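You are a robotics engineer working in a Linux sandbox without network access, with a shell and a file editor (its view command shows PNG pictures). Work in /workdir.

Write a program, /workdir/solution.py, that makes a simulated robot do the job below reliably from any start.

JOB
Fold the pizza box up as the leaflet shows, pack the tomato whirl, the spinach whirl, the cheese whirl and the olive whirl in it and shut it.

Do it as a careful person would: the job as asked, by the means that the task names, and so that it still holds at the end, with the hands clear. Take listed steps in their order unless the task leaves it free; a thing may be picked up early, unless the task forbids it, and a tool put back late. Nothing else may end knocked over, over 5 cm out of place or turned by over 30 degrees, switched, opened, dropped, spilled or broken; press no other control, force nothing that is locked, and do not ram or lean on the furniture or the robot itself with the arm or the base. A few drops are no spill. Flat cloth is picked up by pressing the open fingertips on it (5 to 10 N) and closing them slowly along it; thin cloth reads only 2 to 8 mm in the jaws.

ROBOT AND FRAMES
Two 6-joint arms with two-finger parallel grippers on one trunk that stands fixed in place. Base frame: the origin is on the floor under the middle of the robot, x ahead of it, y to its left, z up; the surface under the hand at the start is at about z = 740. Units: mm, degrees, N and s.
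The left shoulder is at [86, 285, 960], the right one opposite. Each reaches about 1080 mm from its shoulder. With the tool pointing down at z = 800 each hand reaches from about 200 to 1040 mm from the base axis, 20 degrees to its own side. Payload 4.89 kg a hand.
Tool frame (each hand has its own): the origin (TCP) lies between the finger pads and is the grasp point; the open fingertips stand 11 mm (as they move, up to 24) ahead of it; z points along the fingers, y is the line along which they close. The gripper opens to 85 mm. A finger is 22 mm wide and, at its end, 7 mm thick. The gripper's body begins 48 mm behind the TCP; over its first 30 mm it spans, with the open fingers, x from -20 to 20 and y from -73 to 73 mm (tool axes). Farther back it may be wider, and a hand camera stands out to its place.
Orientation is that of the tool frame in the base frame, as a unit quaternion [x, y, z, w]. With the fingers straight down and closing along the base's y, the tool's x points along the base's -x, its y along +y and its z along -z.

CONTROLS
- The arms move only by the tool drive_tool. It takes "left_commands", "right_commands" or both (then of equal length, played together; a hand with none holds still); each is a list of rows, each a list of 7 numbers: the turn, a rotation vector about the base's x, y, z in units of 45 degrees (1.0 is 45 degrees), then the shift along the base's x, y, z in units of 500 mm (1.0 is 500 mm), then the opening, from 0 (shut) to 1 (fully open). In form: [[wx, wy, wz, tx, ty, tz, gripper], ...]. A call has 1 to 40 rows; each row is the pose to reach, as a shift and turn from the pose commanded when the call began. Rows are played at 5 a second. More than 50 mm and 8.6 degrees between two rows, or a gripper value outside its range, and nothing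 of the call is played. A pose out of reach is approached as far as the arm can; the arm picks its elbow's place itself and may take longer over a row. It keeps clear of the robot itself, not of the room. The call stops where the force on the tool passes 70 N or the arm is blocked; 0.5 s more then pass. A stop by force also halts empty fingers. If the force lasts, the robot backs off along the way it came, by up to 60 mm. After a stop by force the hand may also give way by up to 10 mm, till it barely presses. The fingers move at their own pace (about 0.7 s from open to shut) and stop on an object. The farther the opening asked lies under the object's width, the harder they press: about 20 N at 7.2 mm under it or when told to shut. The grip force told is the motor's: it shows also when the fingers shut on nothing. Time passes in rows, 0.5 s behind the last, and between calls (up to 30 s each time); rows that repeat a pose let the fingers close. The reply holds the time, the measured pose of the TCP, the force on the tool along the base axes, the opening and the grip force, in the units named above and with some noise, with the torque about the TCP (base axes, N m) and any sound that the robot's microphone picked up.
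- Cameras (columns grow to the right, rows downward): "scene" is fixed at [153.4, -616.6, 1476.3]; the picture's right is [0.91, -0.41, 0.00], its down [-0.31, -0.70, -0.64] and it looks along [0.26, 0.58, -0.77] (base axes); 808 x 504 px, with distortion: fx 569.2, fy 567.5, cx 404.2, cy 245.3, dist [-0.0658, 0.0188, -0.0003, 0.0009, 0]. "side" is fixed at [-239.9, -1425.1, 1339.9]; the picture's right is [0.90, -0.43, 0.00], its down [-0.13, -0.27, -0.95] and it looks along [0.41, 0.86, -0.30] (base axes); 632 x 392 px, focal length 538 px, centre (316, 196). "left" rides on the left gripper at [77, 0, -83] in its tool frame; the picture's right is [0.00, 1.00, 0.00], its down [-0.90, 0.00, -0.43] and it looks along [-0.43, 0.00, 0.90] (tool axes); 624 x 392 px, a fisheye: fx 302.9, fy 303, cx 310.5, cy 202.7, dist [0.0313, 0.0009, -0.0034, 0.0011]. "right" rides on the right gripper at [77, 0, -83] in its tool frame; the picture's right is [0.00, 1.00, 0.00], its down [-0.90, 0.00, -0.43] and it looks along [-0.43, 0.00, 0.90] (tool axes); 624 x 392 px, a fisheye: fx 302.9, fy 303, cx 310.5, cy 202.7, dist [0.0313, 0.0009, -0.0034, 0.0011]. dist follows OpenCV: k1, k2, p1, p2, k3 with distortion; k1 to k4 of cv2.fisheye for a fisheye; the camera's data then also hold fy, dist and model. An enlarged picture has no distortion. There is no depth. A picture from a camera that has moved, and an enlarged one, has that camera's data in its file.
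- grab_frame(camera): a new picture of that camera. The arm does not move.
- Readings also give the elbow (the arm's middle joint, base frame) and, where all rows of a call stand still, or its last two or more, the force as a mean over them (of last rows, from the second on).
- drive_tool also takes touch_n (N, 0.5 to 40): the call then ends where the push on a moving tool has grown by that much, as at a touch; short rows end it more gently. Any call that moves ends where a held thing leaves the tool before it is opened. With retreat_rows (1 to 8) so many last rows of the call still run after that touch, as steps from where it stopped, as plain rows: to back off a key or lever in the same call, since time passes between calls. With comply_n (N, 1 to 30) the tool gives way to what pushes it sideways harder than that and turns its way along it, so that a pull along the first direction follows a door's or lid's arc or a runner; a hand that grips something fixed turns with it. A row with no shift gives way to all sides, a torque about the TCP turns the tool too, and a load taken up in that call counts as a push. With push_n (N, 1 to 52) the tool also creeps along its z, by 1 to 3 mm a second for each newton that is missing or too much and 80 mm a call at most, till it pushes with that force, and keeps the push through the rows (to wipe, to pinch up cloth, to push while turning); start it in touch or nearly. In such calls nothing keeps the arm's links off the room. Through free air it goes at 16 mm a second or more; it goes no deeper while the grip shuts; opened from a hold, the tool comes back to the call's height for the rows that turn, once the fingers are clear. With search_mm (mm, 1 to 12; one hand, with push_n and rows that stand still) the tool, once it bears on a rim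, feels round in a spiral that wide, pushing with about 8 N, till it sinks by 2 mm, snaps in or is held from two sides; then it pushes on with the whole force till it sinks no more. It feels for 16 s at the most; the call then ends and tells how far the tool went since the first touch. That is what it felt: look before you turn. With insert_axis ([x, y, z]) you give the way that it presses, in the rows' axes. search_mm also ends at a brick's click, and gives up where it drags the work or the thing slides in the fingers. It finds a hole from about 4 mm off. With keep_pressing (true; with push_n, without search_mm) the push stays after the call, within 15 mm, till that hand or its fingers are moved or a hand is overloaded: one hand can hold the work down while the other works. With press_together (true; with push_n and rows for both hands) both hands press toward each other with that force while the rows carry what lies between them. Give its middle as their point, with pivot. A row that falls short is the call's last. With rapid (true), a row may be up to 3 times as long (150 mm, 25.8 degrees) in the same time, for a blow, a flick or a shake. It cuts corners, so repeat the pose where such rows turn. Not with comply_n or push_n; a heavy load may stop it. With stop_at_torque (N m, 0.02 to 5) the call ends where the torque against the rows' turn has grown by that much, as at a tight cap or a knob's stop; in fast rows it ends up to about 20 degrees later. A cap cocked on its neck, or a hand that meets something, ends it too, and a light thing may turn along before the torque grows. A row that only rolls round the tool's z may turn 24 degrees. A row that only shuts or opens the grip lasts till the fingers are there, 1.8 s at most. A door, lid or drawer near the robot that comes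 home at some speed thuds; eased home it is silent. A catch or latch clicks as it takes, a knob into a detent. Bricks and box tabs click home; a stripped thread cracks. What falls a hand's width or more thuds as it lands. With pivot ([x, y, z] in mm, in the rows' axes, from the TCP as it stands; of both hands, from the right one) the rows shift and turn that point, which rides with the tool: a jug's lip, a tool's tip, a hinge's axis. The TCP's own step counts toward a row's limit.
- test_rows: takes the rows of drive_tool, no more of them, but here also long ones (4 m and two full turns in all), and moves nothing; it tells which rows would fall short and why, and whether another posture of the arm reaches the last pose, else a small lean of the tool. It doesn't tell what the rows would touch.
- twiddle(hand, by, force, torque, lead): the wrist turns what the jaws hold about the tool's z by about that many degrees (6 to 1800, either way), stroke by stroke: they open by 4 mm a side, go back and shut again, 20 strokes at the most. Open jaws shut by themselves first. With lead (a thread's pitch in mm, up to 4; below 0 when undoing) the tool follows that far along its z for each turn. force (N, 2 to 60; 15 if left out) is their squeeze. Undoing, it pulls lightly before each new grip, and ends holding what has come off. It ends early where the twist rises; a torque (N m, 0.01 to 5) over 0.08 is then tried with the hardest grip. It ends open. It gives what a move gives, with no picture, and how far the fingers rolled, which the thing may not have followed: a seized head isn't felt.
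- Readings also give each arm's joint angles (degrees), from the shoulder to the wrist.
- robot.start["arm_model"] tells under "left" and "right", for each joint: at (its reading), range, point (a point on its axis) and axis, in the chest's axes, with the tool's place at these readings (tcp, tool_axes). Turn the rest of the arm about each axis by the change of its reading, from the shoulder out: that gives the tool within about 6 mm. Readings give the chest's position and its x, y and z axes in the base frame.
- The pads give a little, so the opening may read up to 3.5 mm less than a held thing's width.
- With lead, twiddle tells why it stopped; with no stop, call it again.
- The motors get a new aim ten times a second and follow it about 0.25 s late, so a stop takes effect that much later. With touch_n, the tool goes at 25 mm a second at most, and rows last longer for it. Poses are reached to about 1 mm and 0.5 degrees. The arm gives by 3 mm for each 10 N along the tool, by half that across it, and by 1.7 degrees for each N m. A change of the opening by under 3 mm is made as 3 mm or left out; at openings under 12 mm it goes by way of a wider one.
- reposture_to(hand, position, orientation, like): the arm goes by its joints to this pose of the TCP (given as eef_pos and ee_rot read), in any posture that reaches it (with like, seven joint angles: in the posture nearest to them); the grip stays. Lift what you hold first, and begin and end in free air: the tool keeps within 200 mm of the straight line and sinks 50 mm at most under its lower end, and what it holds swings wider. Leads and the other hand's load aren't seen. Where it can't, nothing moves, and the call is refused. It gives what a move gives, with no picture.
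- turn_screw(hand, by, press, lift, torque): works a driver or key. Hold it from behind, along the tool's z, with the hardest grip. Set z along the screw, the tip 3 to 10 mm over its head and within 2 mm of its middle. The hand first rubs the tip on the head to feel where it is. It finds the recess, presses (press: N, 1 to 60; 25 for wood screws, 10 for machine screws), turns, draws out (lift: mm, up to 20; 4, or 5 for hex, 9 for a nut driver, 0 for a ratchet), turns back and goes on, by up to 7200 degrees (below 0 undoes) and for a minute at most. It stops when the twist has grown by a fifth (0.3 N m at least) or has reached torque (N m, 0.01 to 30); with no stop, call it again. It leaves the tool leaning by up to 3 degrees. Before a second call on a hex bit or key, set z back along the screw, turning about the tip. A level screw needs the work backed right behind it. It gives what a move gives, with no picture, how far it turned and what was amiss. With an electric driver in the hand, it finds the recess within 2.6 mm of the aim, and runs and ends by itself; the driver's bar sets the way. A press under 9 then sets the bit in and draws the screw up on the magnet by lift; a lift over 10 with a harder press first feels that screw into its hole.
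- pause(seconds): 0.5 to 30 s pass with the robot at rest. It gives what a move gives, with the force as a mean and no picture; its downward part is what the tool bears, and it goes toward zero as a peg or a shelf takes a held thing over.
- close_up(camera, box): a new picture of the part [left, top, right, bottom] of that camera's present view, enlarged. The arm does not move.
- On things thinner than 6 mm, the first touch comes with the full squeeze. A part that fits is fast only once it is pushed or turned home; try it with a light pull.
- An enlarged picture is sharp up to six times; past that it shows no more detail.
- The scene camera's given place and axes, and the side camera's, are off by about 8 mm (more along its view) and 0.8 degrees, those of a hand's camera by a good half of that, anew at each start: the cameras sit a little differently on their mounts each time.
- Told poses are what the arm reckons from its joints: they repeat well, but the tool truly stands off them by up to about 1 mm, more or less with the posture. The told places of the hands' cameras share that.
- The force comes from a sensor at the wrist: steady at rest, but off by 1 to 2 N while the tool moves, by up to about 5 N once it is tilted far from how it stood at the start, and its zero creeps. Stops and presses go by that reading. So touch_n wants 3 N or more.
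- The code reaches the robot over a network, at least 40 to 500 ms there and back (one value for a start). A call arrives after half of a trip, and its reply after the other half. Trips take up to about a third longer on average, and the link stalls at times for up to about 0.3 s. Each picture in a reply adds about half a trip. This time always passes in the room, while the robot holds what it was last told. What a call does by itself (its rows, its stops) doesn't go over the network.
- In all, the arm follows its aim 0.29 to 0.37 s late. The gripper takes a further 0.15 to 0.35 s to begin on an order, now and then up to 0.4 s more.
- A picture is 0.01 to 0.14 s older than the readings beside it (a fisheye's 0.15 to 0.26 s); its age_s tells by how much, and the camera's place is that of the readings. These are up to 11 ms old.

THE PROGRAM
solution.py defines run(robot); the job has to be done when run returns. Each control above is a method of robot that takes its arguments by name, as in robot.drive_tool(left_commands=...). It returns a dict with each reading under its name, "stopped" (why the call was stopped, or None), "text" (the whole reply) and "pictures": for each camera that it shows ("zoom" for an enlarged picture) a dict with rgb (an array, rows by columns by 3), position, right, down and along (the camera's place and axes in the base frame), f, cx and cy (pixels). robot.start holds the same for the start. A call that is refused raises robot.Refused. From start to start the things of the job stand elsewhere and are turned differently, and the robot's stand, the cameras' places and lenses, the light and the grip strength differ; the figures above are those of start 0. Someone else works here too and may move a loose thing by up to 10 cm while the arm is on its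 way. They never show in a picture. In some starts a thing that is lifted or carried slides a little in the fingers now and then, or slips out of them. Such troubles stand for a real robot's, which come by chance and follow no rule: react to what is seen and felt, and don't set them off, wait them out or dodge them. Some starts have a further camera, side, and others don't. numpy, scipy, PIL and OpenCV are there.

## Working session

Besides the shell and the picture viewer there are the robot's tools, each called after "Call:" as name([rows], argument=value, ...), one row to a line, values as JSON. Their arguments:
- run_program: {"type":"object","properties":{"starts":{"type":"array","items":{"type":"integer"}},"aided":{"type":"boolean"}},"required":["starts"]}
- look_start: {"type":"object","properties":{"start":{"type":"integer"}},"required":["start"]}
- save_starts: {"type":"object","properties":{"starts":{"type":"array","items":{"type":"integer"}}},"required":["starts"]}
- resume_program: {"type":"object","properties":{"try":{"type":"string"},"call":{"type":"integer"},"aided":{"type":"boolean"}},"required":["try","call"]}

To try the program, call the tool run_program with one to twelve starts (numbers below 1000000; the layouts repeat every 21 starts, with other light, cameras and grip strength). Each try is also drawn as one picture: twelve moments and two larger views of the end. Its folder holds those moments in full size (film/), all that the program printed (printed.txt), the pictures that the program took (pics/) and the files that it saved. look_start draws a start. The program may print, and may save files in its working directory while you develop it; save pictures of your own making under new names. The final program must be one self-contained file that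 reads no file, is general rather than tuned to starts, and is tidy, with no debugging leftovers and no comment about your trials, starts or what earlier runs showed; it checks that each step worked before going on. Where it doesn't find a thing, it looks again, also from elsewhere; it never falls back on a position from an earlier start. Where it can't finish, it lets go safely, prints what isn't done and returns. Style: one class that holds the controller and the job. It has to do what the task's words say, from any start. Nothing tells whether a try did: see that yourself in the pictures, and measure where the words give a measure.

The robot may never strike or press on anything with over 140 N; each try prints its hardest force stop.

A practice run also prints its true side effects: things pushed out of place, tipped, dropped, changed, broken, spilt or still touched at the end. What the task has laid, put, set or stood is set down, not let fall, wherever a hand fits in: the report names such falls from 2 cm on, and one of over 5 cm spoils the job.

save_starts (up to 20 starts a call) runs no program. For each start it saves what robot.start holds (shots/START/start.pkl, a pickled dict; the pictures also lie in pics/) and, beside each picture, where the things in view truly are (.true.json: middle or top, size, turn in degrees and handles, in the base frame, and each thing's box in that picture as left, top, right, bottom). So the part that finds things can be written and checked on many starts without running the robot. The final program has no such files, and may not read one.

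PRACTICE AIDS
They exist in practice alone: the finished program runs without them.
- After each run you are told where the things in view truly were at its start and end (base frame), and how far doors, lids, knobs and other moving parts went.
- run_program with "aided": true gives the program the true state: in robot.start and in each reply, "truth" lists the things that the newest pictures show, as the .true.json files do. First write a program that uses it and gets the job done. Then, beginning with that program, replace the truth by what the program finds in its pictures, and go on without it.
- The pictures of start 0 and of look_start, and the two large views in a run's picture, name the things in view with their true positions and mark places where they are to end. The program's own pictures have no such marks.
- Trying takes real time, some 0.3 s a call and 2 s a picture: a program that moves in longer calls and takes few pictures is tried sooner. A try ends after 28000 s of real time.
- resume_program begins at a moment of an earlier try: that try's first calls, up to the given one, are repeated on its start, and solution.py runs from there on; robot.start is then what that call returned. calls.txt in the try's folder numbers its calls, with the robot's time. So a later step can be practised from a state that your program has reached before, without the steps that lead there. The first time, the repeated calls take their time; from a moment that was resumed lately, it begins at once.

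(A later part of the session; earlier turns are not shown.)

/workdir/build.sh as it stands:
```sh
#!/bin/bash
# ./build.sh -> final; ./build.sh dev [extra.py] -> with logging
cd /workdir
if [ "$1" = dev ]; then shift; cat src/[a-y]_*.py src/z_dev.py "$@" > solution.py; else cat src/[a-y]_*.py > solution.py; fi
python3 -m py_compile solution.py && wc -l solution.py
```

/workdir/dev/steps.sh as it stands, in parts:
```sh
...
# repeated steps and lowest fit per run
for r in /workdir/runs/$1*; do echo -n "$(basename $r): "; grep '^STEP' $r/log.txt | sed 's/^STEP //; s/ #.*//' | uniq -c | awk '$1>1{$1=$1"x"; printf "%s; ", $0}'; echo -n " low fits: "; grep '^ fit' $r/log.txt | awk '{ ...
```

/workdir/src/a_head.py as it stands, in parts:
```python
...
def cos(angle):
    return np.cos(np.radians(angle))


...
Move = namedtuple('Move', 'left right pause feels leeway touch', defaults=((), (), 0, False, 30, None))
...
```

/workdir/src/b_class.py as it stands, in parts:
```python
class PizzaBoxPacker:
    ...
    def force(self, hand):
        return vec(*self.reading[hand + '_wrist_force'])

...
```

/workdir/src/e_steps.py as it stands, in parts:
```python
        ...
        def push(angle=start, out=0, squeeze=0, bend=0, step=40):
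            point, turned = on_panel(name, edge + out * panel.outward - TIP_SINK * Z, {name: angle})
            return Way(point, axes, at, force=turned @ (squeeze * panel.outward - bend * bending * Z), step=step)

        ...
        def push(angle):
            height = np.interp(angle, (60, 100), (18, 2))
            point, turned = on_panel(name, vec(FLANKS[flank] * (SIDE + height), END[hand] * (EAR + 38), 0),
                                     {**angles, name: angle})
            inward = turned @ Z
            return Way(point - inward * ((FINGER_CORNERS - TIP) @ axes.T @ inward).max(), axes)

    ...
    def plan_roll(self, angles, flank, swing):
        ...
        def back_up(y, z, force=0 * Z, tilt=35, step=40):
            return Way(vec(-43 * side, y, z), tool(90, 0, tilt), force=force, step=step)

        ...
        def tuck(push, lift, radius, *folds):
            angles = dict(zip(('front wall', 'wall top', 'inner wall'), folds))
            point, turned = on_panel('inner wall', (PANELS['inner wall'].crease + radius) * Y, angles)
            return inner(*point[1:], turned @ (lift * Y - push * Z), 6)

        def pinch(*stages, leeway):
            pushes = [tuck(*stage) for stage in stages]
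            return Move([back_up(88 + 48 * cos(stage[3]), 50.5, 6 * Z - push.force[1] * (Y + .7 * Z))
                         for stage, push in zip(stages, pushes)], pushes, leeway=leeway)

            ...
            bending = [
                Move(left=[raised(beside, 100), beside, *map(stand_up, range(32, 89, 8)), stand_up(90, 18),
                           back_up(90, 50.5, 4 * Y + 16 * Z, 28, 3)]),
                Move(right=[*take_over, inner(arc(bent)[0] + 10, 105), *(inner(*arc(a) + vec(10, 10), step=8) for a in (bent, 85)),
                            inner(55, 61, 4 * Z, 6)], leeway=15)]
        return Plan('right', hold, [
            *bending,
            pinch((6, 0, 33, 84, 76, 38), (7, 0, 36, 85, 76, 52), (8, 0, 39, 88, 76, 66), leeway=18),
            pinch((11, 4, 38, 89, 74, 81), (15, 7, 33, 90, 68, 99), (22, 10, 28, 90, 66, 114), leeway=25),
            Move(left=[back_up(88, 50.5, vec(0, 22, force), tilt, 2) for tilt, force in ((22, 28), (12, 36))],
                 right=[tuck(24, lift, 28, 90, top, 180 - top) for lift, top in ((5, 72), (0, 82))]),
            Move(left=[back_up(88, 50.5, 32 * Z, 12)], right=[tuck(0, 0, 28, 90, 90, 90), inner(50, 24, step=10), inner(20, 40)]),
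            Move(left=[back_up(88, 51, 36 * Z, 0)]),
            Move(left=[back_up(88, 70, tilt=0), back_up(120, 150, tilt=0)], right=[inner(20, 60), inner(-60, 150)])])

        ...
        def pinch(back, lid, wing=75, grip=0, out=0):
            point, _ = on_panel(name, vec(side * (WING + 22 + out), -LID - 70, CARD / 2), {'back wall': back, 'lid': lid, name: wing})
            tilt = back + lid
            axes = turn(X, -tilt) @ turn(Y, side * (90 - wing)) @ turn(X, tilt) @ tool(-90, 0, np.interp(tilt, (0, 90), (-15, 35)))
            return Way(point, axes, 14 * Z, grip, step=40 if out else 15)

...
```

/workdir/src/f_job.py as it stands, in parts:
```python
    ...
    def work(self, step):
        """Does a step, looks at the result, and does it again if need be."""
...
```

```bash
cd /workdir; for s in 0 2 4 5 8 11 18 19; do echo "== $s"; awk 'index($0,"STEP")==1{on=(index($0,"STEP inner")==1); n+=on} on&&n==1' runs/059_start$s/log.txt | sed 's/\[ */[/g; s/  */ /g; s/ [fn][sbf]e*=[-0-9/?]*//g' | awk '/^ fit/{k++; if(k==2) print $1} / l .* r /{m++; if(m==2||m==3) print} /click/{print}' | cut -c1-140; done
```

```text
== 0
fit#121
 #127 l [-0.7 0.4 -0.8] [0.2 22.3 21.8] r [-0.7 1.6 4.6] [-4. -24. 1.] fw=90 wt=76 iw=104 [2.5 -0.3 1.4]
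 >> heard: click, click
 #128 l [-0.7 0.6 0. ] [-0.7 24.1 39.5] r [-0.5 2. 4.3] [-1.3 -22.9 9.2] wt=88 iw=93 [2.5 -0.3 1.4]
== 2
fit#121
 #127 l [1.4 -0.1 -0.1] [5. 21.1 25.3] r [0.2 0.8 6.5] [-3. -23.1 1. ] wt=69 iw=104 [-0.3 -2.6 0.2]
 #128 l [1.2 0.1 0.5] [1.3 25.1 40.6] r [0.2 2.4 7.5] [-0.5 -20.6 13.2] iw=108 [-0.3 -2.6 0.2]
== 4
fit#125
 #131 l [-0.3 -0.3 -0.6] [0.2 21.8 23.4] r [-0.1 1.4 5.1] [-2.6 -23.2 -0.4] wt=72 iw=108 [0.6 -0.3 0.6]
 >> heard: click, click
 #132 l [-0. -0.8 -0.6] [1.8 25.5 36.3] r [-0. 1.8 5.3] [-2.8 -24.2 10.6] wt=87 iw=94 [0.6 -0.3 0.6]
== 5
fit#128
 #134 l [-0.1 -0.4 -0.2] [0.9 17. 23.6] r [-1.7 1.9 5. ] [-0.5 -23.1 -1.3] fw=90 wt=72 iw=108 [-0.5 -1.3 0. ]
 >> heard: click, click
 #135 l [0.1 -0.5 0. ] [1.8 21.3 39.1] r [-1.1 2.5 5. ] [0.4 -23.3 9.1] wt=84 iw=97 [-0.7 -1.3 0. ]
== 8
fit#122
 #128 l [0.7 0.6 -0.2] [1.5 24.5 26.8] r [0.5 0.7 6.2] [-3.1 -27.3 5. ] fw=90 wt=69 iw=104 [-0.7 -2.7 0.4]
 #129 l [0.7 0.6 0.6] [0.7 26.4 40.3] r [0. 2.1 7.4] [1.2 -19.8 13.2] iw=108 [-0.7 -2.3 0.2]
== 11
fit#120
 #126 l [0.3 0. -1.1] [0.3 24.8 24. ] r [0.4 1.4 3.8] [-0.8 -24.1 -1.9] fw=90 wt=71 iw=109 [-2.1 -0. -0.2]
 >> heard: click, click
 #127 l [-0. -0.2 -0.8] [-1.6 25. 38.4] r [0.2 1.8 4.2] [2.6 -23. 6.8] wt=82 iw=98 [-2.1 -0. -0.2]
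== 18
fit#121
 #127 l [2. -0.5 0.8] [-0.4 20.9 26.8] r [-0.5 1.4 6.3] [-1.4 -22. -3.2] fw=90 wt=69 iw=105 [-0.5 -2.7 0.6]
 #128 l [1.9 -0.5 0.8] [1. 23.9 38.5] r [-0.4 2. 8. ] [-0.7 -23. 9.4] [-0.5 -2.7 0.6]
== 19
fit#121
 #127 l [1. 0.3 0. ] [2. 23.5 26.8] r [-0.1 0.6 6.6] [-2.4 -25.3 0.5] wt=69 iw=106 [-1.8 -2.6 -0. ]
 #128 l [1.3 0.4 0.6] [0.3 28. 40.4] r [0. 1.6 8.3] [0.5 -23.7 13.3] [-1.8 -2.6 -0. ]
```

```bash
cd /workdir; python3 - <<'E'
def sub(p,old,new):
    s=open(p).read(); assert old in s,(p,old); open(p,'w').write(s.replace(old,new))
sub('src/e_steps.py','''            pinch((11, 4, 38, 89, 74, 81), (15, 7, 33, 90, 68, 99), (22, 10, 28, 90, 66, 114), leeway=25),
''','''            pinch((11, 4, 38, 89, 74, 81), (15, 7, 33, 90, 68, 99), (22, 10, 28, 90, 66, 114), leeway=25),
            pinch((0, 0, 26, 90, 68, 100), (0, 0, 37, 90, 68, 101), (12, 0, 37, 90, 68, 108), (20, 6, 34, 90, 66, 114),
                  (24, 11, 30, 90, 66, 114), leeway=25),
''')
sub('src/e_steps.py','tuck(24, lift, 28, 90, top, 180 - top)','tuck(24, lift, 30, 90, top, 180 - top)')
sub('src/e_steps.py','tuck(0, 0, 28, 90, 90, 90)','tuck(0, 0, 30, 90, 90, 90)')
E
cat > dev/k10.py <<'E'


def go_on(job):
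    job.work(job.steps['inner wall'])
E
grep -h -B3 'STEP inner' runs/059_start{18,2,8,19}/log.txt | grep 'STEP inner' ; ./res.sh dev/k10.py 059_start18:121 059_start2:121 059_start8:122 059_start19:121
```

```text
STEP inner wall #113 flank=far swing=0 t252
STEP inner wall #134 flank=far swing=0 t296
STEP inner wall #113 flank=far swing=0 t269
STEP inner wall #134 flank=far swing=0 t314
STEP inner wall #114 flank=far swing=0 t291
STEP inner wall #135 flank=far swing=0 t339
STEP inner wall #113 flank=far swing=0 t256
STEP inner wall #134 flank=far swing=0 t299
1388 solution.py
```

Call:
resume_program(try="059_start18", call=121, aided=true)

```text
start 18: the program ran to its end; ended at 298 s after 14 calls; force stops 0; side effects: none; picture: runs/062_start18/film.png
truly, at the start (base frame, mm): pizza box middle [809.0, 62.0, 741.0], turned 166.0 degrees; tomato whirl middle [979.0, 296.0, 761.0], turned -96.0 degrees; pizza box inside top [809.0, 60.0, 743.0], turned 166.0 degrees; spinach whirl middle [988.0, 382.0, 761.0], turned -26.0 degrees; cheese whirl middle [889.0, 306.0, 761.0], turned 44.0 degrees; olive whirl middle [899.0, 392.0, 761.0], turned 114.0 degrees; pizza box right back ear middle [681.0, -21.0, 741.0], turned to 0.0 degrees (shut 90.0, open 0.0); pizza box right lid wing middle [665.0, -129.0, 741.0], turned to 0.0 degrees (shut 90.0, open 0.0); pizza box right side middle [707.0, 86.0, 741.0], turned to 0.0 degrees (shut 90.0, open 0.0); pizza box back wall middle [784.0, -46.0, 741.0], turned to -0.0 degrees (shut 90.0, open 0.0); pizza box lid middle [759.0, -149.0, 741.0], turned to 0.0 degrees (shut 90.0, open 0.0); pizza box lid flap middle [735.0, -247.0, 741.0], turned to 0.0 degrees (shut 90.0, open 0.0); pizza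 box right front ear middle [733.0, 196.0, 741.0], turned to -0.0 degrees (shut 90.0, open 0.0); pizza box left lid wing middle [851.0, -174.0, 741.0], turned to 0.0 degrees (shut 90.0, open 0.0); pizza box left back ear middle [886.0, -70.0, 741.0], turned to 0.0 degrees (shut 90.0, open 0.0); pizza box front wall middle [835.0, 169.0, 741.0], turned to -0.0 degrees (shut 90.0, open 0.0)
truly, at the end (base frame, mm): pizza box middle [723.0, 59.0, 742.0], turned 173.0 degrees; tomato whirl middle [979.0, 296.0, 761.0], turned -96.0 degrees; pizza box inside top [723.0, 58.0, 743.0], turned 173.0 degrees; spinach whirl middle [988.0, 382.0, 761.0], turned -26.0 degrees; cheese whirl middle [889.0, 306.0, 761.0], turned 44.0 degrees; olive whirl middle [899.0, 392.0, 761.0], turned 114.0 degrees; pizza box wall top middle [733.0, 142.0, 790.0], turned to 90.3 degrees (shut 90.0, open 0.0); pizza box inner wall middle [732.0, 139.0, 766.0], turned to 88.9 degrees (shut 90.0, open 0.0); pizza box front wall middle [733.0, 146.0, 766.0], turned to 89.4 degrees (shut 90.0, open 0.0); pizza box right front ear middle [681.0, 148.0, 766.0], turned to 89.6 degrees (shut 90.0, open 0.0); pizza box lid middle [697.0, -155.0, 741.0], turned to 0.1 degrees (shut 90.0, open 0.0); pizza box left front ear middle [785.0, 136.0, 766.0], turned to 89.6 degrees (shut 90.0, open 0.0); pizza box right back ear middle [659.0, -15.0, 766.0], turned to 93.6 degrees (shut 90.0, open 0.0); pizza box back wall middle [710.0, -51.0, 742.0], turned to -0.2 degrees (shut 90.0, open 0.0); pizza box left back ear middle [768.0, -27.0, 766.0], turned to 95.4 degrees (shut 90.0, open 0.0); pizza box right side middle [642.0, 69.0, 766.0], turned to 89.3 degrees (shut 90.0, open 0.0)
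truly, parts that move: pizza box right back ear turns from 90 (shut) to 0 (open) degrees: 0 at the start, -29.7 to 160.2 on the way, 93.6 at the end; pizza box right lid wing turns from 90 (shut) to 0 (open) degrees: 0 at the start, 0 to 0.2 on the way, 0.2 at the end; pizza box right side turns from 90 (shut) to 0 (open) degrees: 0 at the start, 0 to 147.2 on the way, 89.3 at the end; pizza box back wall turns from 90 (shut) to 0 (open) degrees: -0 at the start, -1.5 to 0.5 on the way, -0.2 at the end; pizza box lid turns from 90 (shut) to 0 (open) degrees: 0 at the start, -0.4 to 0.2 on the way, 0.1 at the end; pizza box lid flap turns from 90 (shut) to 0 (open) degrees: 0 at the start, 0 to 0.1 on the way, 0.1 at the end; pizza box right front ear turns from 90 (shut) to 0 (open) degrees: -0 at the start, -29.8 to 146.8 on the way, 89.6 at the end; pizza box left lid wing turns from 90 (shut) to 0 (open) degrees: 0 at the start, 0 to 0.2 on the way, 0.2 at the end
```

```bash
cd /workdir; sed 's/\[ */[/g; s/  */ /g; s/ [fn][sb]e*=[-0-9/?]*//g' runs/062_start18/log.txt | cut -c1-150
```

```text
STEP inner wall #121 flank=far swing=0 t0
 #123 l [-0.1 -0.6 -0.1] [-0.5 0.3 3.5] fw=81 wt=80 iw=14 ffe=90 nfe=90 [-0.5 -0.7 -0.1]
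 #124 r [-0.8 -0.3 -2. ] [0.3 -0.1 -0.3] wt=87 iw=12 [-0.5 -0.9 -0.1]
 #125 l [0.4 -0.8 -1.7] [-0.9 0.5 5.2] [-0.5 -1.3 -0.3]
 #126 l [1.1 -1.1 -0.7] [-0.5 3.1 13.7] r [-0.5 1.2 -0.3] [0.1 -2.3 3.8] fw=89 wt=96 iw=43 [-0.5 -1.3 -0.3]
 #127 l [1.6 -0.3 0. ] [1. 21.8 26.4] r [-0.1 1.8 6.6] [0.3 -20.5 -3.3] wt=69 iw=109 [-0.5 -2.3 0.1]
 #128 l [1.4 -2.1 -0.6] [-0.8 20.1 27.9] r [-0.7 0.2 -1.2] [0.4 -24.5 -15.8] [3.3 1.7 2.3]
 >> heard: click, click
 #129 l [1.4 -2.1 -0.2] [1.9 18.7 36.7] r [-0.8 0.7 -0.3] [1.6 -21.4 -2.2] wt=80 iw=101 [3.3 1.7 2.3]
 #130 l [1.1 -0.4 -0.3] [1. -0.8 34.4] r [-0.2 0.4 -0.2] [0. -0.1 -2.2] iw=98 [3.3 1.5 2.1]
 #131 l [1.1 -1.3 -0.6] [1.1 0.2 37.3] wt=90 iw=89 [3.3 1.5 2.1]
 #132 l [0.1 0.6 0.3] [0.3 0.3 -0.7] r [-0.1 0.1 -0.8] [0.6 -0.3 -2.3] [4.5 0.5 1.9]
 fit#135 0.96 [723.2 59.5 -7.1] err [0.2 0.4 -0.4] fw=88/89 wt=92/90 iw=90/89 ffe=86/90 nfe=85/90 t298
```

```bash
cd /workdir; python3 - <<'E'
def sub(p,old,new):
    s=open(p).read(); assert old in s,(p,old); open(p,'w').write(s.replace(old,new))
sub('src/e_steps.py','''            return Move([back_up(88 + 48 * cos(stage[3]), 50.5, 6 * Z - push.force[1] * (Y + .7 * Z))
''','''            return Move([back_up(88 + 48 * cos(stage[3]), 50.5, (6 + stage[1] / 2) * Z - push.force[1] * (Y + .7 * Z))
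''')
sub('src/e_steps.py','(20, 6, 34, 90, 66, 114),\n                  (24, 11, 30, 90, 66, 114)','(20, 5, 34, 90, 66, 114),\n                  (24, 9, 30, 90, 66, 114)')
E
./build.sh dev; mkdir -p snap/src_063; cp src/*.py snap/src_063/
```

```text
1360 solution.py
```

Call:
run_program(starts=[0,2,6,9,10,12,13,14,16,17,20], aided=true)

```text
start 0: the program ran to its end; ended at 753 s after 376 calls; force stops 0; side effects: none; picture: runs/063_start0/film.png
truly, at the start (base frame, mm): pizza box middle [422.0, -52.0, 741.0], turned 170.0 degrees; tomato whirl middle [551.0, 178.0, 761.0], turned -112.0 degrees; pizza box inside top [422.0, -54.0, 743.0], turned 170.0 degrees; spinach whirl middle [583.0, 257.0, 761.0], turned -42.0 degrees; cheese whirl middle [468.0, 212.0, 761.0], turned 28.0 degrees; olive whirl middle [500.0, 291.0, 761.0], turned 98.0 degrees; cooling board middle [525.0, 234.0, 745.0], turned -112.0 degrees; box leaflet middle [753.0, 12.0, 873.0], turned -91.0 degrees; pizza box left side middle [526.0, -71.0, 741.0], turned to 0.0 degrees (shut 90.0, open 0.0); pizza box left front ear middle [546.0, 39.0, 741.0], turned to -0.0 degrees (shut 90.0, open 0.0); pizza box left back ear middle [506.0, -180.0, 741.0], turned to 0.0 degrees (shut 90.0, open 0.0); pizza box front wall middle [442.0, 57.0, 741.0], turned to -0.0 degrees (shut 90.0, open 0.0); pizza box wall top middle [447.0, 84.0, 741.0], turned to -0.0 degrees (shut 90.0, open 0.0); pizza box inner wall middle [452.0, 110.0, 741.0], turned to 0.0 degrees (shut 90.0, open 0.0); pizza box back wall middle [402.0, -161.0, 741.0], turned to -0.0 degrees (shut 90.0, open 0.0); pizza box right side middle [318.0, -33.0, 741.0], turned to 0.0 degrees (shut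 90.0, open 0.0)
truly, at the end (base frame, mm): pizza box middle [344.0, -13.0, 741.0], turned -160.0 degrees; tomato whirl middle [388.0, -35.0, 754.0], turned -149.0 degrees; pizza box inside top [345.0, -15.0, 743.0], turned -160.0 degrees; spinach whirl middle [324.0, -57.0, 754.0], turned -60.0 degrees; cheese whirl middle [369.0, 29.0, 754.0], turned 11.0 degrees; olive whirl middle [305.0, 9.0, 754.0], turned 78.0 degrees; cooling board middle [525.0, 234.0, 745.0], turned -112.0 degrees; pizza box back wall middle [374.0, -94.0, 766.0], turned to 90.5 degrees (shut 90.0, open 0.0); pizza box right back ear middle [321.0, -108.0, 766.0], turned to 94.3 degrees (shut 90.0, open 0.0); pizza box left front ear middle [365.0, 83.0, 766.0], turned to 89.6 degrees (shut 90.0, open 0.0); pizza box left back ear middle [424.0, -72.0, 766.0], turned to 90.3 degrees (shut 90.0, open 0.0); pizza box wall top middle [315.0, 65.0, 790.0], turned to 89.8 degrees (shut 90.0, open 0.0); pizza box front wall middle [314.0, 68.0, 766.0], turned to 89.4 degrees (shut 90.0, open 0.0); pizza box inner wall middle [317.0, 62.0, 766.0], turned to 89.4 degrees (shut 90.0, open 0.0); pizza box lid flap middle [318.0, 58.0, 763.0], turned to 90.2 degrees (shut 90.0, open 0.0); pizza box lid middle [346.0, -18.0, 786.0], turned to 91.8 degrees (shut 90.0, open 0.0)
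truly, parts that move: pizza box left side turns from 90 (shut) to 0 (open) degrees: 0 at the start, 0 to 146.7 on the way, 89.4 at the end; pizza box left front ear turns from 90 (shut) to 0 (open) degrees: -0 at the start, -27.9 to 143.8 on the way, 89.6 at the end; pizza box left back ear turns from 90 (shut) to 0 (open) degrees: 0 at the start, -27.9 to 156.6 on the way, 90.3 at the end; pizza box front wall turns from 90 (shut) to 0 (open) degrees: -0 at the start, -0.1 to 90.6 on the way, 89.4 at the end; pizza box wall top turns from 90 (shut) to 0 (open) degrees: -0 at the start, -0 to 96.4 on the way, 89.8 at the end; pizza box inner wall turns from 90 (shut) to 0 (open) degrees: 0 at the start, 0 to 108.6 on the way, 89.4 at the end; pizza box back wall turns from 90 (shut) to 0 (open) degrees: -0 at the start, -0.8 to 90.6 on the way, 90.5 at the end; pizza box right side turns from 90 (shut) to 0 (open) degrees: 0 at the start, 0 to 147.7 on the way, 89.8 at the end
wings in: stopped in row 8 (left hand): the force on the tool changed by as much as was asked; the commanded p
The box is folded, packed and shut.

start 2: the program ran to its end; ended at 745 s after 338 calls; force stops 0; side effects: none; picture: runs/063_start2/film.png
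truly, at the start (base frame, mm): pizza box middle [733.0, 12.0, 741.0], turned -168.0 degrees; tomato whirl middle [816.0, 433.0, 761.0], turned 30.0 degrees; pizza box inside top [733.0, 10.0, 743.0], turned -168.0 degrees; spinach whirl middle [742.0, 391.0, 761.0], turned 100.0 degrees; cheese whirl middle [861.0, 355.0, 761.0], turned 170.0 degrees; olive whirl middle [786.0, 313.0, 761.0], turned -120.0 degrees; pizza box right side middle [630.0, -10.0, 741.0], turned to 0.0 degrees (shut 90.0, open 0.0); pizza box right front ear middle [606.0, 100.0, 741.0], turned to -0.0 degrees (shut 90.0, open 0.0); pizza box right back ear middle [653.0, -118.0, 741.0], turned to 0.0 degrees (shut 90.0, open 0.0); pizza box front wall middle [710.0, 120.0, 741.0], turned to -0.0 degrees (shut 90.0, open 0.0); pizza box back wall middle [756.0, -96.0, 741.0], turned to -0.0 degrees (shut 90.0, open 0.0); pizza box wall top middle [704.0, 147.0, 741.0], turned to -0.0 degrees (shut 90.0, open 0.0); pizza box inner wall middle [698.0, 173.0, 741.0], turned to 0.0 degrees (shut 90.0, open 0.0); pizza box right lid wing middle [686.0, -223.0, 741.0], turned to 0.0 degrees (shut 90.0, open 0.0); pizza box left side middle [836.0, 34.0, 741.0], turned to 0.0 degrees (shut 90.0, open 0.0); cooling board middle [801.0, 373.0, 745.0], turned 30.0 degrees
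truly, at the end (base frame, mm): pizza box middle [699.0, 18.0, 741.0], turned -171.0 degrees; tomato whirl middle [739.0, -9.0, 754.0], turned -13.0 degrees; pizza box inside top [699.0, 17.0, 743.0], turned -171.0 degrees; spinach whirl middle [673.0, -20.0, 754.0], turned 116.0 degrees; cheese whirl middle [727.0, 58.0, 754.0], turned 129.0 degrees; olive whirl middle [662.0, 46.0, 754.0], turned -163.0 degrees; pizza box right front ear middle [634.0, 92.0, 766.0], turned to 89.6 degrees (shut 90.0, open 0.0); pizza box wall top middle [685.0, 101.0, 790.0], turned to 89.8 degrees (shut 90.0, open 0.0); pizza box front wall middle [685.0, 104.0, 766.0], turned to 89.4 degrees (shut 90.0, open 0.0); pizza box right back ear middle [658.0, -69.0, 766.0], turned to 96.9 degrees (shut 90.0, open 0.0); pizza box inner wall middle [686.0, 97.0, 766.0], turned to 89.3 degrees (shut 90.0, open 0.0); pizza box lid flap middle [687.0, 93.0, 763.0], turned to 91.4 degrees (shut 90.0, open 0.0)
truly, parts that move: pizza box right side turns from 90 (shut) to 0 (open) degrees: 0 at the start, 0 to 146.8 on the way, 89.7 at the end; pizza box right front ear turns from 90 (shut) to 0 (open) degrees: -0 at the start, -28 to 149.1 on the way, 89.6 at the end; pizza box right back ear turns from 90 (shut) to 0 (open) degrees: 0 at the start, -28 to 165.9 on the way, 96.9 at the end; pizza box front wall turns from 90 (shut) to 0 (open) degrees: -0 at the start, -0 to 90.6 on the way, 89.4 at the end; pizza box back wall turns from 90 (shut) to 0 (open) degrees: -0 at the start, -0.8 to 90.7 on the way, 90.6 at the end; pizza box wall top turns from 90 (shut) to 0 (open) degrees: -0 at the start, -0 to 96.3 on the way, 89.8 at the end; pizza box inner wall turns from 90 (shut)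 to 0 (open) degrees: 0 at the start, 0 to 110.5 on the way, 89.3 at the end; pizza box right lid wing turns from 90 (shut) to 0 (open) degrees: 0 at the start, 0 to 112.6 on the way, 87.8 at the end
The box is folded, packed and shut.

start 6: the program ran to its end; ended at 766 s after 375 calls; force stops 0; side effects: none; picture: runs/063_start6/film.png
truly, at the start (base frame, mm): pizza box middle [736.0, -52.0, 741.0], turned -170.0 degrees; tomato whirl middle [765.0, 239.0, 761.0], turned -80.0 degrees; pizza box inside top [737.0, -53.0, 743.0], turned -170.0 degrees; spinach whirl middle [750.0, 324.0, 761.0], turned -10.0 degrees; cheese whirl middle [676.0, 224.0, 761.0], turned 60.0 degrees; olive whirl middle [662.0, 308.0, 761.0], turned 130.0 degrees; pizza box right side middle [632.0, -70.0, 741.0], turned to 0.0 degrees (shut 90.0, open 0.0); pizza box right back ear middle [652.0, -179.0, 741.0], turned to 0.0 degrees (shut 90.0, open 0.0); pizza box back wall middle [756.0, -161.0, 741.0], turned to -0.0 degrees (shut 90.0, open 0.0); pizza box right front ear middle [613.0, 41.0, 741.0], turned to -0.0 degrees (shut 90.0, open 0.0); pizza box right lid wing middle [680.0, -285.0, 741.0], turned to 0.0 degrees (shut 90.0, open 0.0); pizza box front wall middle [717.0, 57.0, 741.0], turned to -0.0 degrees (shut 90.0, open 0.0); pizza box lid middle [774.0, -265.0, 741.0], turned to 0.0 degrees (shut 90.0, open 0.0); pizza box wall top middle [712.0, 84.0, 741.0], turned to -0.0 degrees (shut 90.0, open 0.0); pizza box left side middle [840.0, -33.0, 741.0], turned to 0.0 degrees (shut 90.0, open 0.0); pizza box inner wall middle [708.0, 111.0, 741.0], turned to 0.0 degrees (shut 90.0, open 0.0)
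truly, at the end (base frame, mm): pizza box middle [591.0, -73.0, 741.0], turned -156.0 degrees; tomato whirl middle [638.0, -91.0, 754.0], turned -127.0 degrees; pizza box inside top [592.0, -75.0, 743.0], turned -156.0 degrees; spinach whirl middle [577.0, -117.0, 754.0], turned -37.0 degrees; cheese whirl middle [611.0, -29.0, 754.0], turned 73.0 degrees; olive whirl middle [549.0, -54.0, 754.0], turned 102.0 degrees; pizza box right back ear middle [574.0, -170.0, 766.0], turned to 92.4 degrees (shut 90.0, open 0.0); pizza box right lid wing middle [521.0, -107.0, 767.0], turned to 87.8 degrees (shut 90.0, open 0.0); pizza box right side middle [516.0, -106.0, 766.0], turned to 89.5 degrees (shut 90.0, open 0.0); pizza box back wall middle [626.0, -152.0, 766.0], turned to 90.6 degrees (shut 90.0, open 0.0); pizza box lid middle [593.0, -77.0, 786.0], turned to 91.7 degrees (shut 90.0, open 0.0); cooling board middle [713.0, 274.0, 745.0], turned -80.0 degrees; pizza box right front ear middle [509.0, -18.0, 766.0], turned to 89.6 degrees (shut 90.0, open 0.0); pizza box left back ear middle [674.0, -126.0, 766.0], turned to 93.5 degrees (shut 90.0, open 0.0); pizza box wall top middle [557.0, 3.0, 790.0], turned to 89.6 degrees (shut 90.0, open 0.0); pizza box front wall middle [556.0, 6.0, 766.0], turned to 89.4 degrees (shut 90.0, open 0.0)
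truly, parts that move: pizza box right side turns from 90 (shut) to 0 (open) degrees: 0 at the start, 0 to 146.8 on the way, 89.5 at the end; pizza box right back ear turns from 90 (shut) to 0 (open) degrees: 0 at the start, -28.1 to 160.8 on the way, 92.4 at the end; pizza box back wall turns from 90 (shut) to 0 (open) degrees: -0 at the start, -1 to 90.6 on the way, 90.6 at the end; pizza box right front ear turns from 90 (shut) to 0 (open) degrees: -0 at the start, -28.1 to 146.9 on the way, 89.6 at the end; pizza box right lid wing turns from 90 (shut) to 0 (open) degrees: 0 at the start, 0 to 107.5 on the way, 87.8 at the end; pizza box front wall turns from 90 (shut) to 0 (open) degrees: -0 at the start, -0 to 90.6 on the way, 89.4 at the end; pizza box lid turns from 90 (shut) to 0 (open) degrees: 0 at the start, -6.4 to 91.7 on the way, 91.7 at the end; pizza box wall top turns from 90 (shut) to 0 (open) degrees: -0 at the start, -0 to 93.7 on the way, 89.6 at the end
back wall raised: the right hand does not feel what it should
The box is folded, packed and shut.

start 9: the program ran to its end; ended at 793 s after 376 calls; force stops 0; side effects: none; picture: runs/063_start9/film.png
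truly, at the start (base frame, mm): pizza box middle [653.0, -74.0, 741.0], turned -147.0 degrees; tomato whirl middle [715.0, 273.0, 761.0], turned -145.0 degrees; pizza box inside top [654.0, -76.0, 743.0], turned -147.0 degrees; spinach whirl middle [785.0, 322.0, 761.0], turned -75.0 degrees; cheese whirl middle [663.0, 347.0, 761.0], turned -5.0 degrees; olive whirl middle [733.0, 396.0, 761.0], turned 65.0 degrees; cooling board middle [724.0, 334.0, 745.0], turned -145.0 degrees; pizza box right front ear middle [503.0, -38.0, 741.0], turned to -0.0 degrees (shut 90.0, open 0.0); pizza box right side middle [564.0, -132.0, 741.0], turned to 0.0 degrees (shut 90.0, open 0.0); pizza box front wall middle [593.0, 19.0, 741.0], turned to -0.0 degrees (shut 90.0, open 0.0); pizza box wall top middle [578.0, 41.0, 741.0], turned to -0.0 degrees (shut 90.0, open 0.0); pizza box inner wall middle [563.0, 64.0, 741.0], turned to 0.0 degrees (shut 90.0, open 0.0); pizza box right back ear middle [625.0, -224.0, 741.0], turned to 0.0 degrees (shut 90.0, open 0.0); pizza box left front ear middle [680.0, 77.0, 741.0], turned to -0.0 degrees (shut 90.0, open 0.0); pizza box back wall middle [713.0, -167.0, 741.0], turned to -0.0 degrees (shut 90.0, open 0.0); pizza box left side middle [742.0, -17.0, 741.0], turned to 0.0 degrees (shut 90.0, open 0.0)
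truly, at the end (base frame, mm): pizza box middle [583.0, -45.0, 741.0], turned -159.0 degrees; tomato whirl middle [628.0, -66.0, 754.0], turned -173.0 degrees; pizza box inside top [583.0, -47.0, 743.0], turned -159.0 degrees; spinach whirl middle [566.0, -89.0, 754.0], turned -103.0 degrees; cheese whirl middle [603.0, -2.0, 754.0], turned -35.0 degrees; olive whirl middle [542.0, -26.0, 754.0], turned 35.0 degrees; pizza box right back ear middle [562.0, -142.0, 766.0], turned to 92.4 degrees (shut 90.0, open 0.0); pizza box right lid wing middle [511.0, -76.0, 767.0], turned to 87.8 degrees (shut 90.0, open 0.0); pizza box right side middle [507.0, -75.0, 766.0], turned to 89.5 degrees (shut 90.0, open 0.0); pizza box back wall middle [614.0, -126.0, 766.0], turned to 90.6 degrees (shut 90.0, open 0.0); pizza box wall top middle [552.0, 32.0, 790.0], turned to 90.1 degrees (shut 90.0, open 0.0); pizza box lid middle [584.0, -50.0, 786.0], turned to 91.7 degrees (shut 90.0, open 0.0); pizza box front wall middle [551.0, 35.0, 766.0], turned to 89.4 degrees (shut 90.0, open 0.0); cooling board middle [724.0, 334.0, 745.0], turned -145.0 degrees; pizza box right front ear middle [504.0, 13.0, 766.0], turned to 89.6 degrees (shut 90.0, open 0.0); pizza box inner wall middle [554.0, 29.0, 766.0], turned to 89.0 degrees (shut 90.0, open 0.0)
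truly, parts that move: pizza box right front ear turns from 90 (shut) to 0 (open) degrees: -0 at the start, -27.9 to 145.3 on the way, 89.6 at the end; pizza box right side turns from 90 (shut) to 0 (open) degrees: 0 at the start, 0 to 146.7 on the way, 89.5 at the end; pizza box front wall turns from 90 (shut) to 0 (open) degrees: -0 at the start, -0 to 90.6 on the way, 89.4 at the end; pizza box wall top turns from 90 (shut) to 0 (open) degrees: -0 at the start, -0 to 94.7 on the way, 90.1 at the end; pizza box inner wall turns from 90 (shut) to 0 (open) degrees: 0 at the start, 0 to 110.4 on the way, 89 at the end; pizza box right back ear turns from 90 (shut) to 0 (open) degrees: 0 at the start, -27.9 to 164.2 on the way, 92.4 at the end; pizza box left front ear turns from 90 (shut) to 0 (open) degrees: -0 at the start, -27.9 to 147.3 on the way, 89.6 at the end; pizza box back wall turns from 90 (shut) to 0 (open) degrees: -0 at the start, -1.3 to 90.6 on the way, 90.6 at the end
far side: the left hand does not feel what it should
wings in: the left arm fell short
The box is folded, packed and shut.

start 10: the program ran to its end; ended at 751 s after 336 calls; force stops 0; side effects: none; picture: runs/063_start10/film.png
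truly, at the start (base frame, mm): pizza box middle [784.0, -76.0, 741.0], turned 178.0 degrees; tomato whirl middle [630.0, 301.0, 761.0], turned 76.0 degrees; pizza box inside top [783.0, -78.0, 743.0], turned 178.0 degrees; spinach whirl middle [608.0, 217.0, 761.0], turned 146.0 degrees; cheese whirl middle [717.0, 278.0, 761.0], turned -144.0 degrees; olive whirl middle [695.0, 195.0, 761.0], turned -74.0 degrees; pizza box right back ear middle [675.0, -183.0, 741.0], turned to 0.0 degrees (shut 90.0, open 0.0); pizza box right side middle [678.0, -73.0, 741.0], turned to 0.0 degrees (shut 90.0, open 0.0); cooling board middle [662.0, 248.0, 745.0], turned 76.0 degrees; pizza box right lid wing middle [682.0, -292.0, 741.0], turned to 0.0 degrees (shut 90.0, open 0.0); pizza box right front ear middle [681.0, 40.0, 741.0], turned to -0.0 degrees (shut 90.0, open 0.0); pizza box back wall middle [780.0, -187.0, 741.0], turned to -0.0 degrees (shut 90.0, open 0.0); pizza box lid middle [777.0, -292.0, 741.0], turned to 0.0 degrees (shut 90.0, open 0.0); pizza box front wall middle [787.0, 35.0, 741.0], turned to -0.0 degrees (shut 90.0, open 0.0); pizza box inner wall middle [788.0, 89.0, 741.0], turned to 0.0 degrees (shut 90.0, open 0.0); pizza box wall top middle [787.0, 62.0, 741.0], turned to -0.0 degrees (shut 90.0, open 0.0)
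truly, at the end (base frame, mm): pizza box middle [596.0, -101.0, 741.0], turned -163.0 degrees; tomato whirl middle [638.0, -123.0, 754.0], turned 44.0 degrees; pizza box inside top [596.0, -103.0, 743.0], turned -163.0 degrees; spinach whirl middle [576.0, -144.0, 754.0], turned 113.0 degrees; cheese whirl middle [620.0, -61.0, 754.0], turned -177.0 degrees; olive whirl middle [555.0, -79.0, 754.0], turned -103.0 degrees; pizza box right back ear middle [568.0, -195.0, 766.0], turned to 94.6 degrees (shut 90.0, open 0.0); pizza box right lid wing middle [522.0, -127.0, 767.0], turned to 87.8 degrees (shut 90.0, open 0.0); pizza box right side middle [518.0, -126.0, 766.0], turned to 89.6 degrees (shut 90.0, open 0.0); pizza box back wall middle [622.0, -184.0, 766.0], turned to 90.7 degrees (shut 90.0, open 0.0); pizza box lid middle [597.0, -106.0, 786.0], turned to 91.7 degrees (shut 90.0, open 0.0); cooling board middle [662.0, 248.0, 745.0], turned 76.0 degrees; pizza box left back ear middle [672.0, -162.0, 766.0], turned to 94.3 degrees (shut 90.0, open 0.0); pizza box right front ear middle [521.0, -38.0, 766.0], turned to 89.6 degrees (shut 90.0, open 0.0); pizza box wall top middle [571.0, -22.0, 790.0], turned to 90.3 degrees (shut 90.0, open 0.0); pizza box lid flap middle [573.0, -29.0, 763.0], turned to 91.5 degrees (shut 90.0, open 0.0)
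truly, parts that move: pizza box right back ear turns from 90 (shut) to 0 (open) degrees: 0 at the start, -28.3 to 163.5 on the way, 94.6 at the end; pizza box right side turns from 90 (shut) to 0 (open) degrees: 0 at the start, 0 to 146.9 on the way, 89.6 at the end; pizza box right lid wing turns from 90 (shut) to 0 (open) degrees: 0 at the start, 0 to 107.2 on the way, 87.8 at the end; pizza box right front ear turns from 90 (shut) to 0 (open) degrees: -0 at the start, -28.4 to 147.8 on the way, 89.6 at the end; pizza box back wall turns from 90 (shut) to 0 (open) degrees: -0 at the start, -1.3 to 90.7 on the way, 90.7 at the end; pizza box lid turns from 90 (shut) to 0 (open) degrees: 0 at the start, -4.4 to 91.7 on the way, 91.7 at the end; pizza box front wall turns from 90 (shut) to 0 (open) degrees: -0 at the start, -0 to 90.6 on the way, 89.4 at the end; pizza box inner wall turns from 90 (shut) to 0 (open) degrees: 0 at the start, 0 to 108.7 on the way, 88.9 at the end
The box is folded, packed and shut.

start 12: the program ran to its end; ended at 834 s after 338 calls; force stops 0; side effects: none; picture: runs/063_start12/film.png
truly, at the start (base frame, mm): pizza box middle [721.0, -32.0, 741.0], turned -155.0 degrees; tomato whirl middle [914.0, 277.0, 761.0], turned -67.0 degrees; pizza box inside top [721.0, -34.0, 743.0], turned -155.0 degrees; spinach whirl middle [881.0, 356.0, 761.0], turned 3.0 degrees; cheese whirl middle [831.0, 242.0, 761.0], turned 73.0 degrees; olive whirl middle [798.0, 322.0, 761.0], turned 143.0 degrees; pizza box right side middle [625.0, -77.0, 741.0], turned to 0.0 degrees (shut 90.0, open 0.0); pizza box right front ear middle [577.0, 25.0, 741.0], turned to -0.0 degrees (shut 90.0, open 0.0); pizza box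 front wall middle [674.0, 68.0, 741.0], turned to -0.0 degrees (shut 90.0, open 0.0); pizza box right back ear middle [672.0, -177.0, 741.0], turned to 0.0 degrees (shut 90.0, open 0.0); pizza box wall top middle [662.0, 93.0, 741.0], turned to -0.0 degrees (shut 90.0, open 0.0); pizza box back wall middle [768.0, -132.0, 741.0], turned to -0.0 degrees (shut 90.0, open 0.0); pizza box inner wall middle [650.0, 117.0, 741.0], turned to 0.0 degrees (shut 90.0, open 0.0); pizza box left side middle [816.0, 13.0, 741.0], turned to 0.0 degrees (shut 90.0, open 0.0); pizza box left front ear middle [768.0, 115.0, 741.0], turned to -0.0 degrees (shut 90.0, open 0.0); pizza box right lid wing middle [727.0, -271.0, 741.0], turned to 0.0 degrees (shut 90.0, open 0.0)
truly, at the end (base frame, mm): pizza box middle [664.0, -29.0, 741.0], turned -172.0 degrees; tomato whirl middle [702.0, -59.0, 754.0], turned -110.0 degrees; pizza box inside top [664.0, -31.0, 743.0], turned -172.0 degrees; spinach whirl middle [636.0, -68.0, 754.0], turned -38.0 degrees; cheese whirl middle [692.0, 7.0, 754.0], turned 51.0 degrees; olive whirl middle [627.0, -3.0, 754.0], turned 101.0 degrees; pizza box right back ear middle [620.0, -115.0, 766.0], turned to 97.7 degrees (shut 90.0, open 0.0); pizza box right lid wing middle [587.0, -42.0, 767.0], turned to 87.8 degrees (shut 90.0, open 0.0); pizza box right side middle [583.0, -40.0, 766.0], turned to 89.7 degrees (shut 90.0, open 0.0); pizza box back wall middle [675.0, -115.0, 766.0], turned to 90.6 degrees (shut 90.0, open 0.0); pizza box right front ear middle [601.0, 46.0, 766.0], turned to 89.6 degrees (shut 90.0, open 0.0); pizza box wall top middle [652.0, 54.0, 790.0], turned to 90.5 degrees (shut 90.0, open 0.0); pizza box front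 wall middle [652.0, 57.0, 766.0], turned to 89.4 degrees (shut 90.0, open 0.0)
truly, parts that move: pizza box right side turns from 90 (shut) to 0 (open) degrees: 0 at the start, 0 to 146.8 on the way, 89.7 at the end; pizza box right front ear turns from 90 (shut) to 0 (open) degrees: -0 at the start, -27.9 to 145.1 on the way, 89.6 at the end; pizza box front wall turns from 90 (shut) to 0 (open) degrees: -0 at the start, -0 to 90.6 on the way, 89.4 at the end; pizza box right back ear turns from 90 (shut) to 0 (open) degrees: 0 at the start, -27.9 to 166.4 on the way, 97.7 at the end; pizza box wall top turns from 90 (shut) to 0 (open) degrees: -0 at the start, -0 to 92.4 on the way, 90.5 at the end; pizza box back wall turns from 90 (shut) to 0 (open) degrees: -0 at the start, -1 to 90.7 on the way, 90.6 at the end; pizza box inner wall turns from 90 (shut) to 0 (open) degrees: 0 at the start, 0 to 110.1 on the way, 88.7 at the end; pizza box left side turns from 90 (shut) to 0 (open) degrees: 0 at the start, 0 to 146.2 on the way, 89.6 at the end
The box is folded, packed and shut.

start 13: the program ran to its end; ended at 712 s after 321 calls; force stops 0; side effects: none; picture: runs/063_start13/film.png
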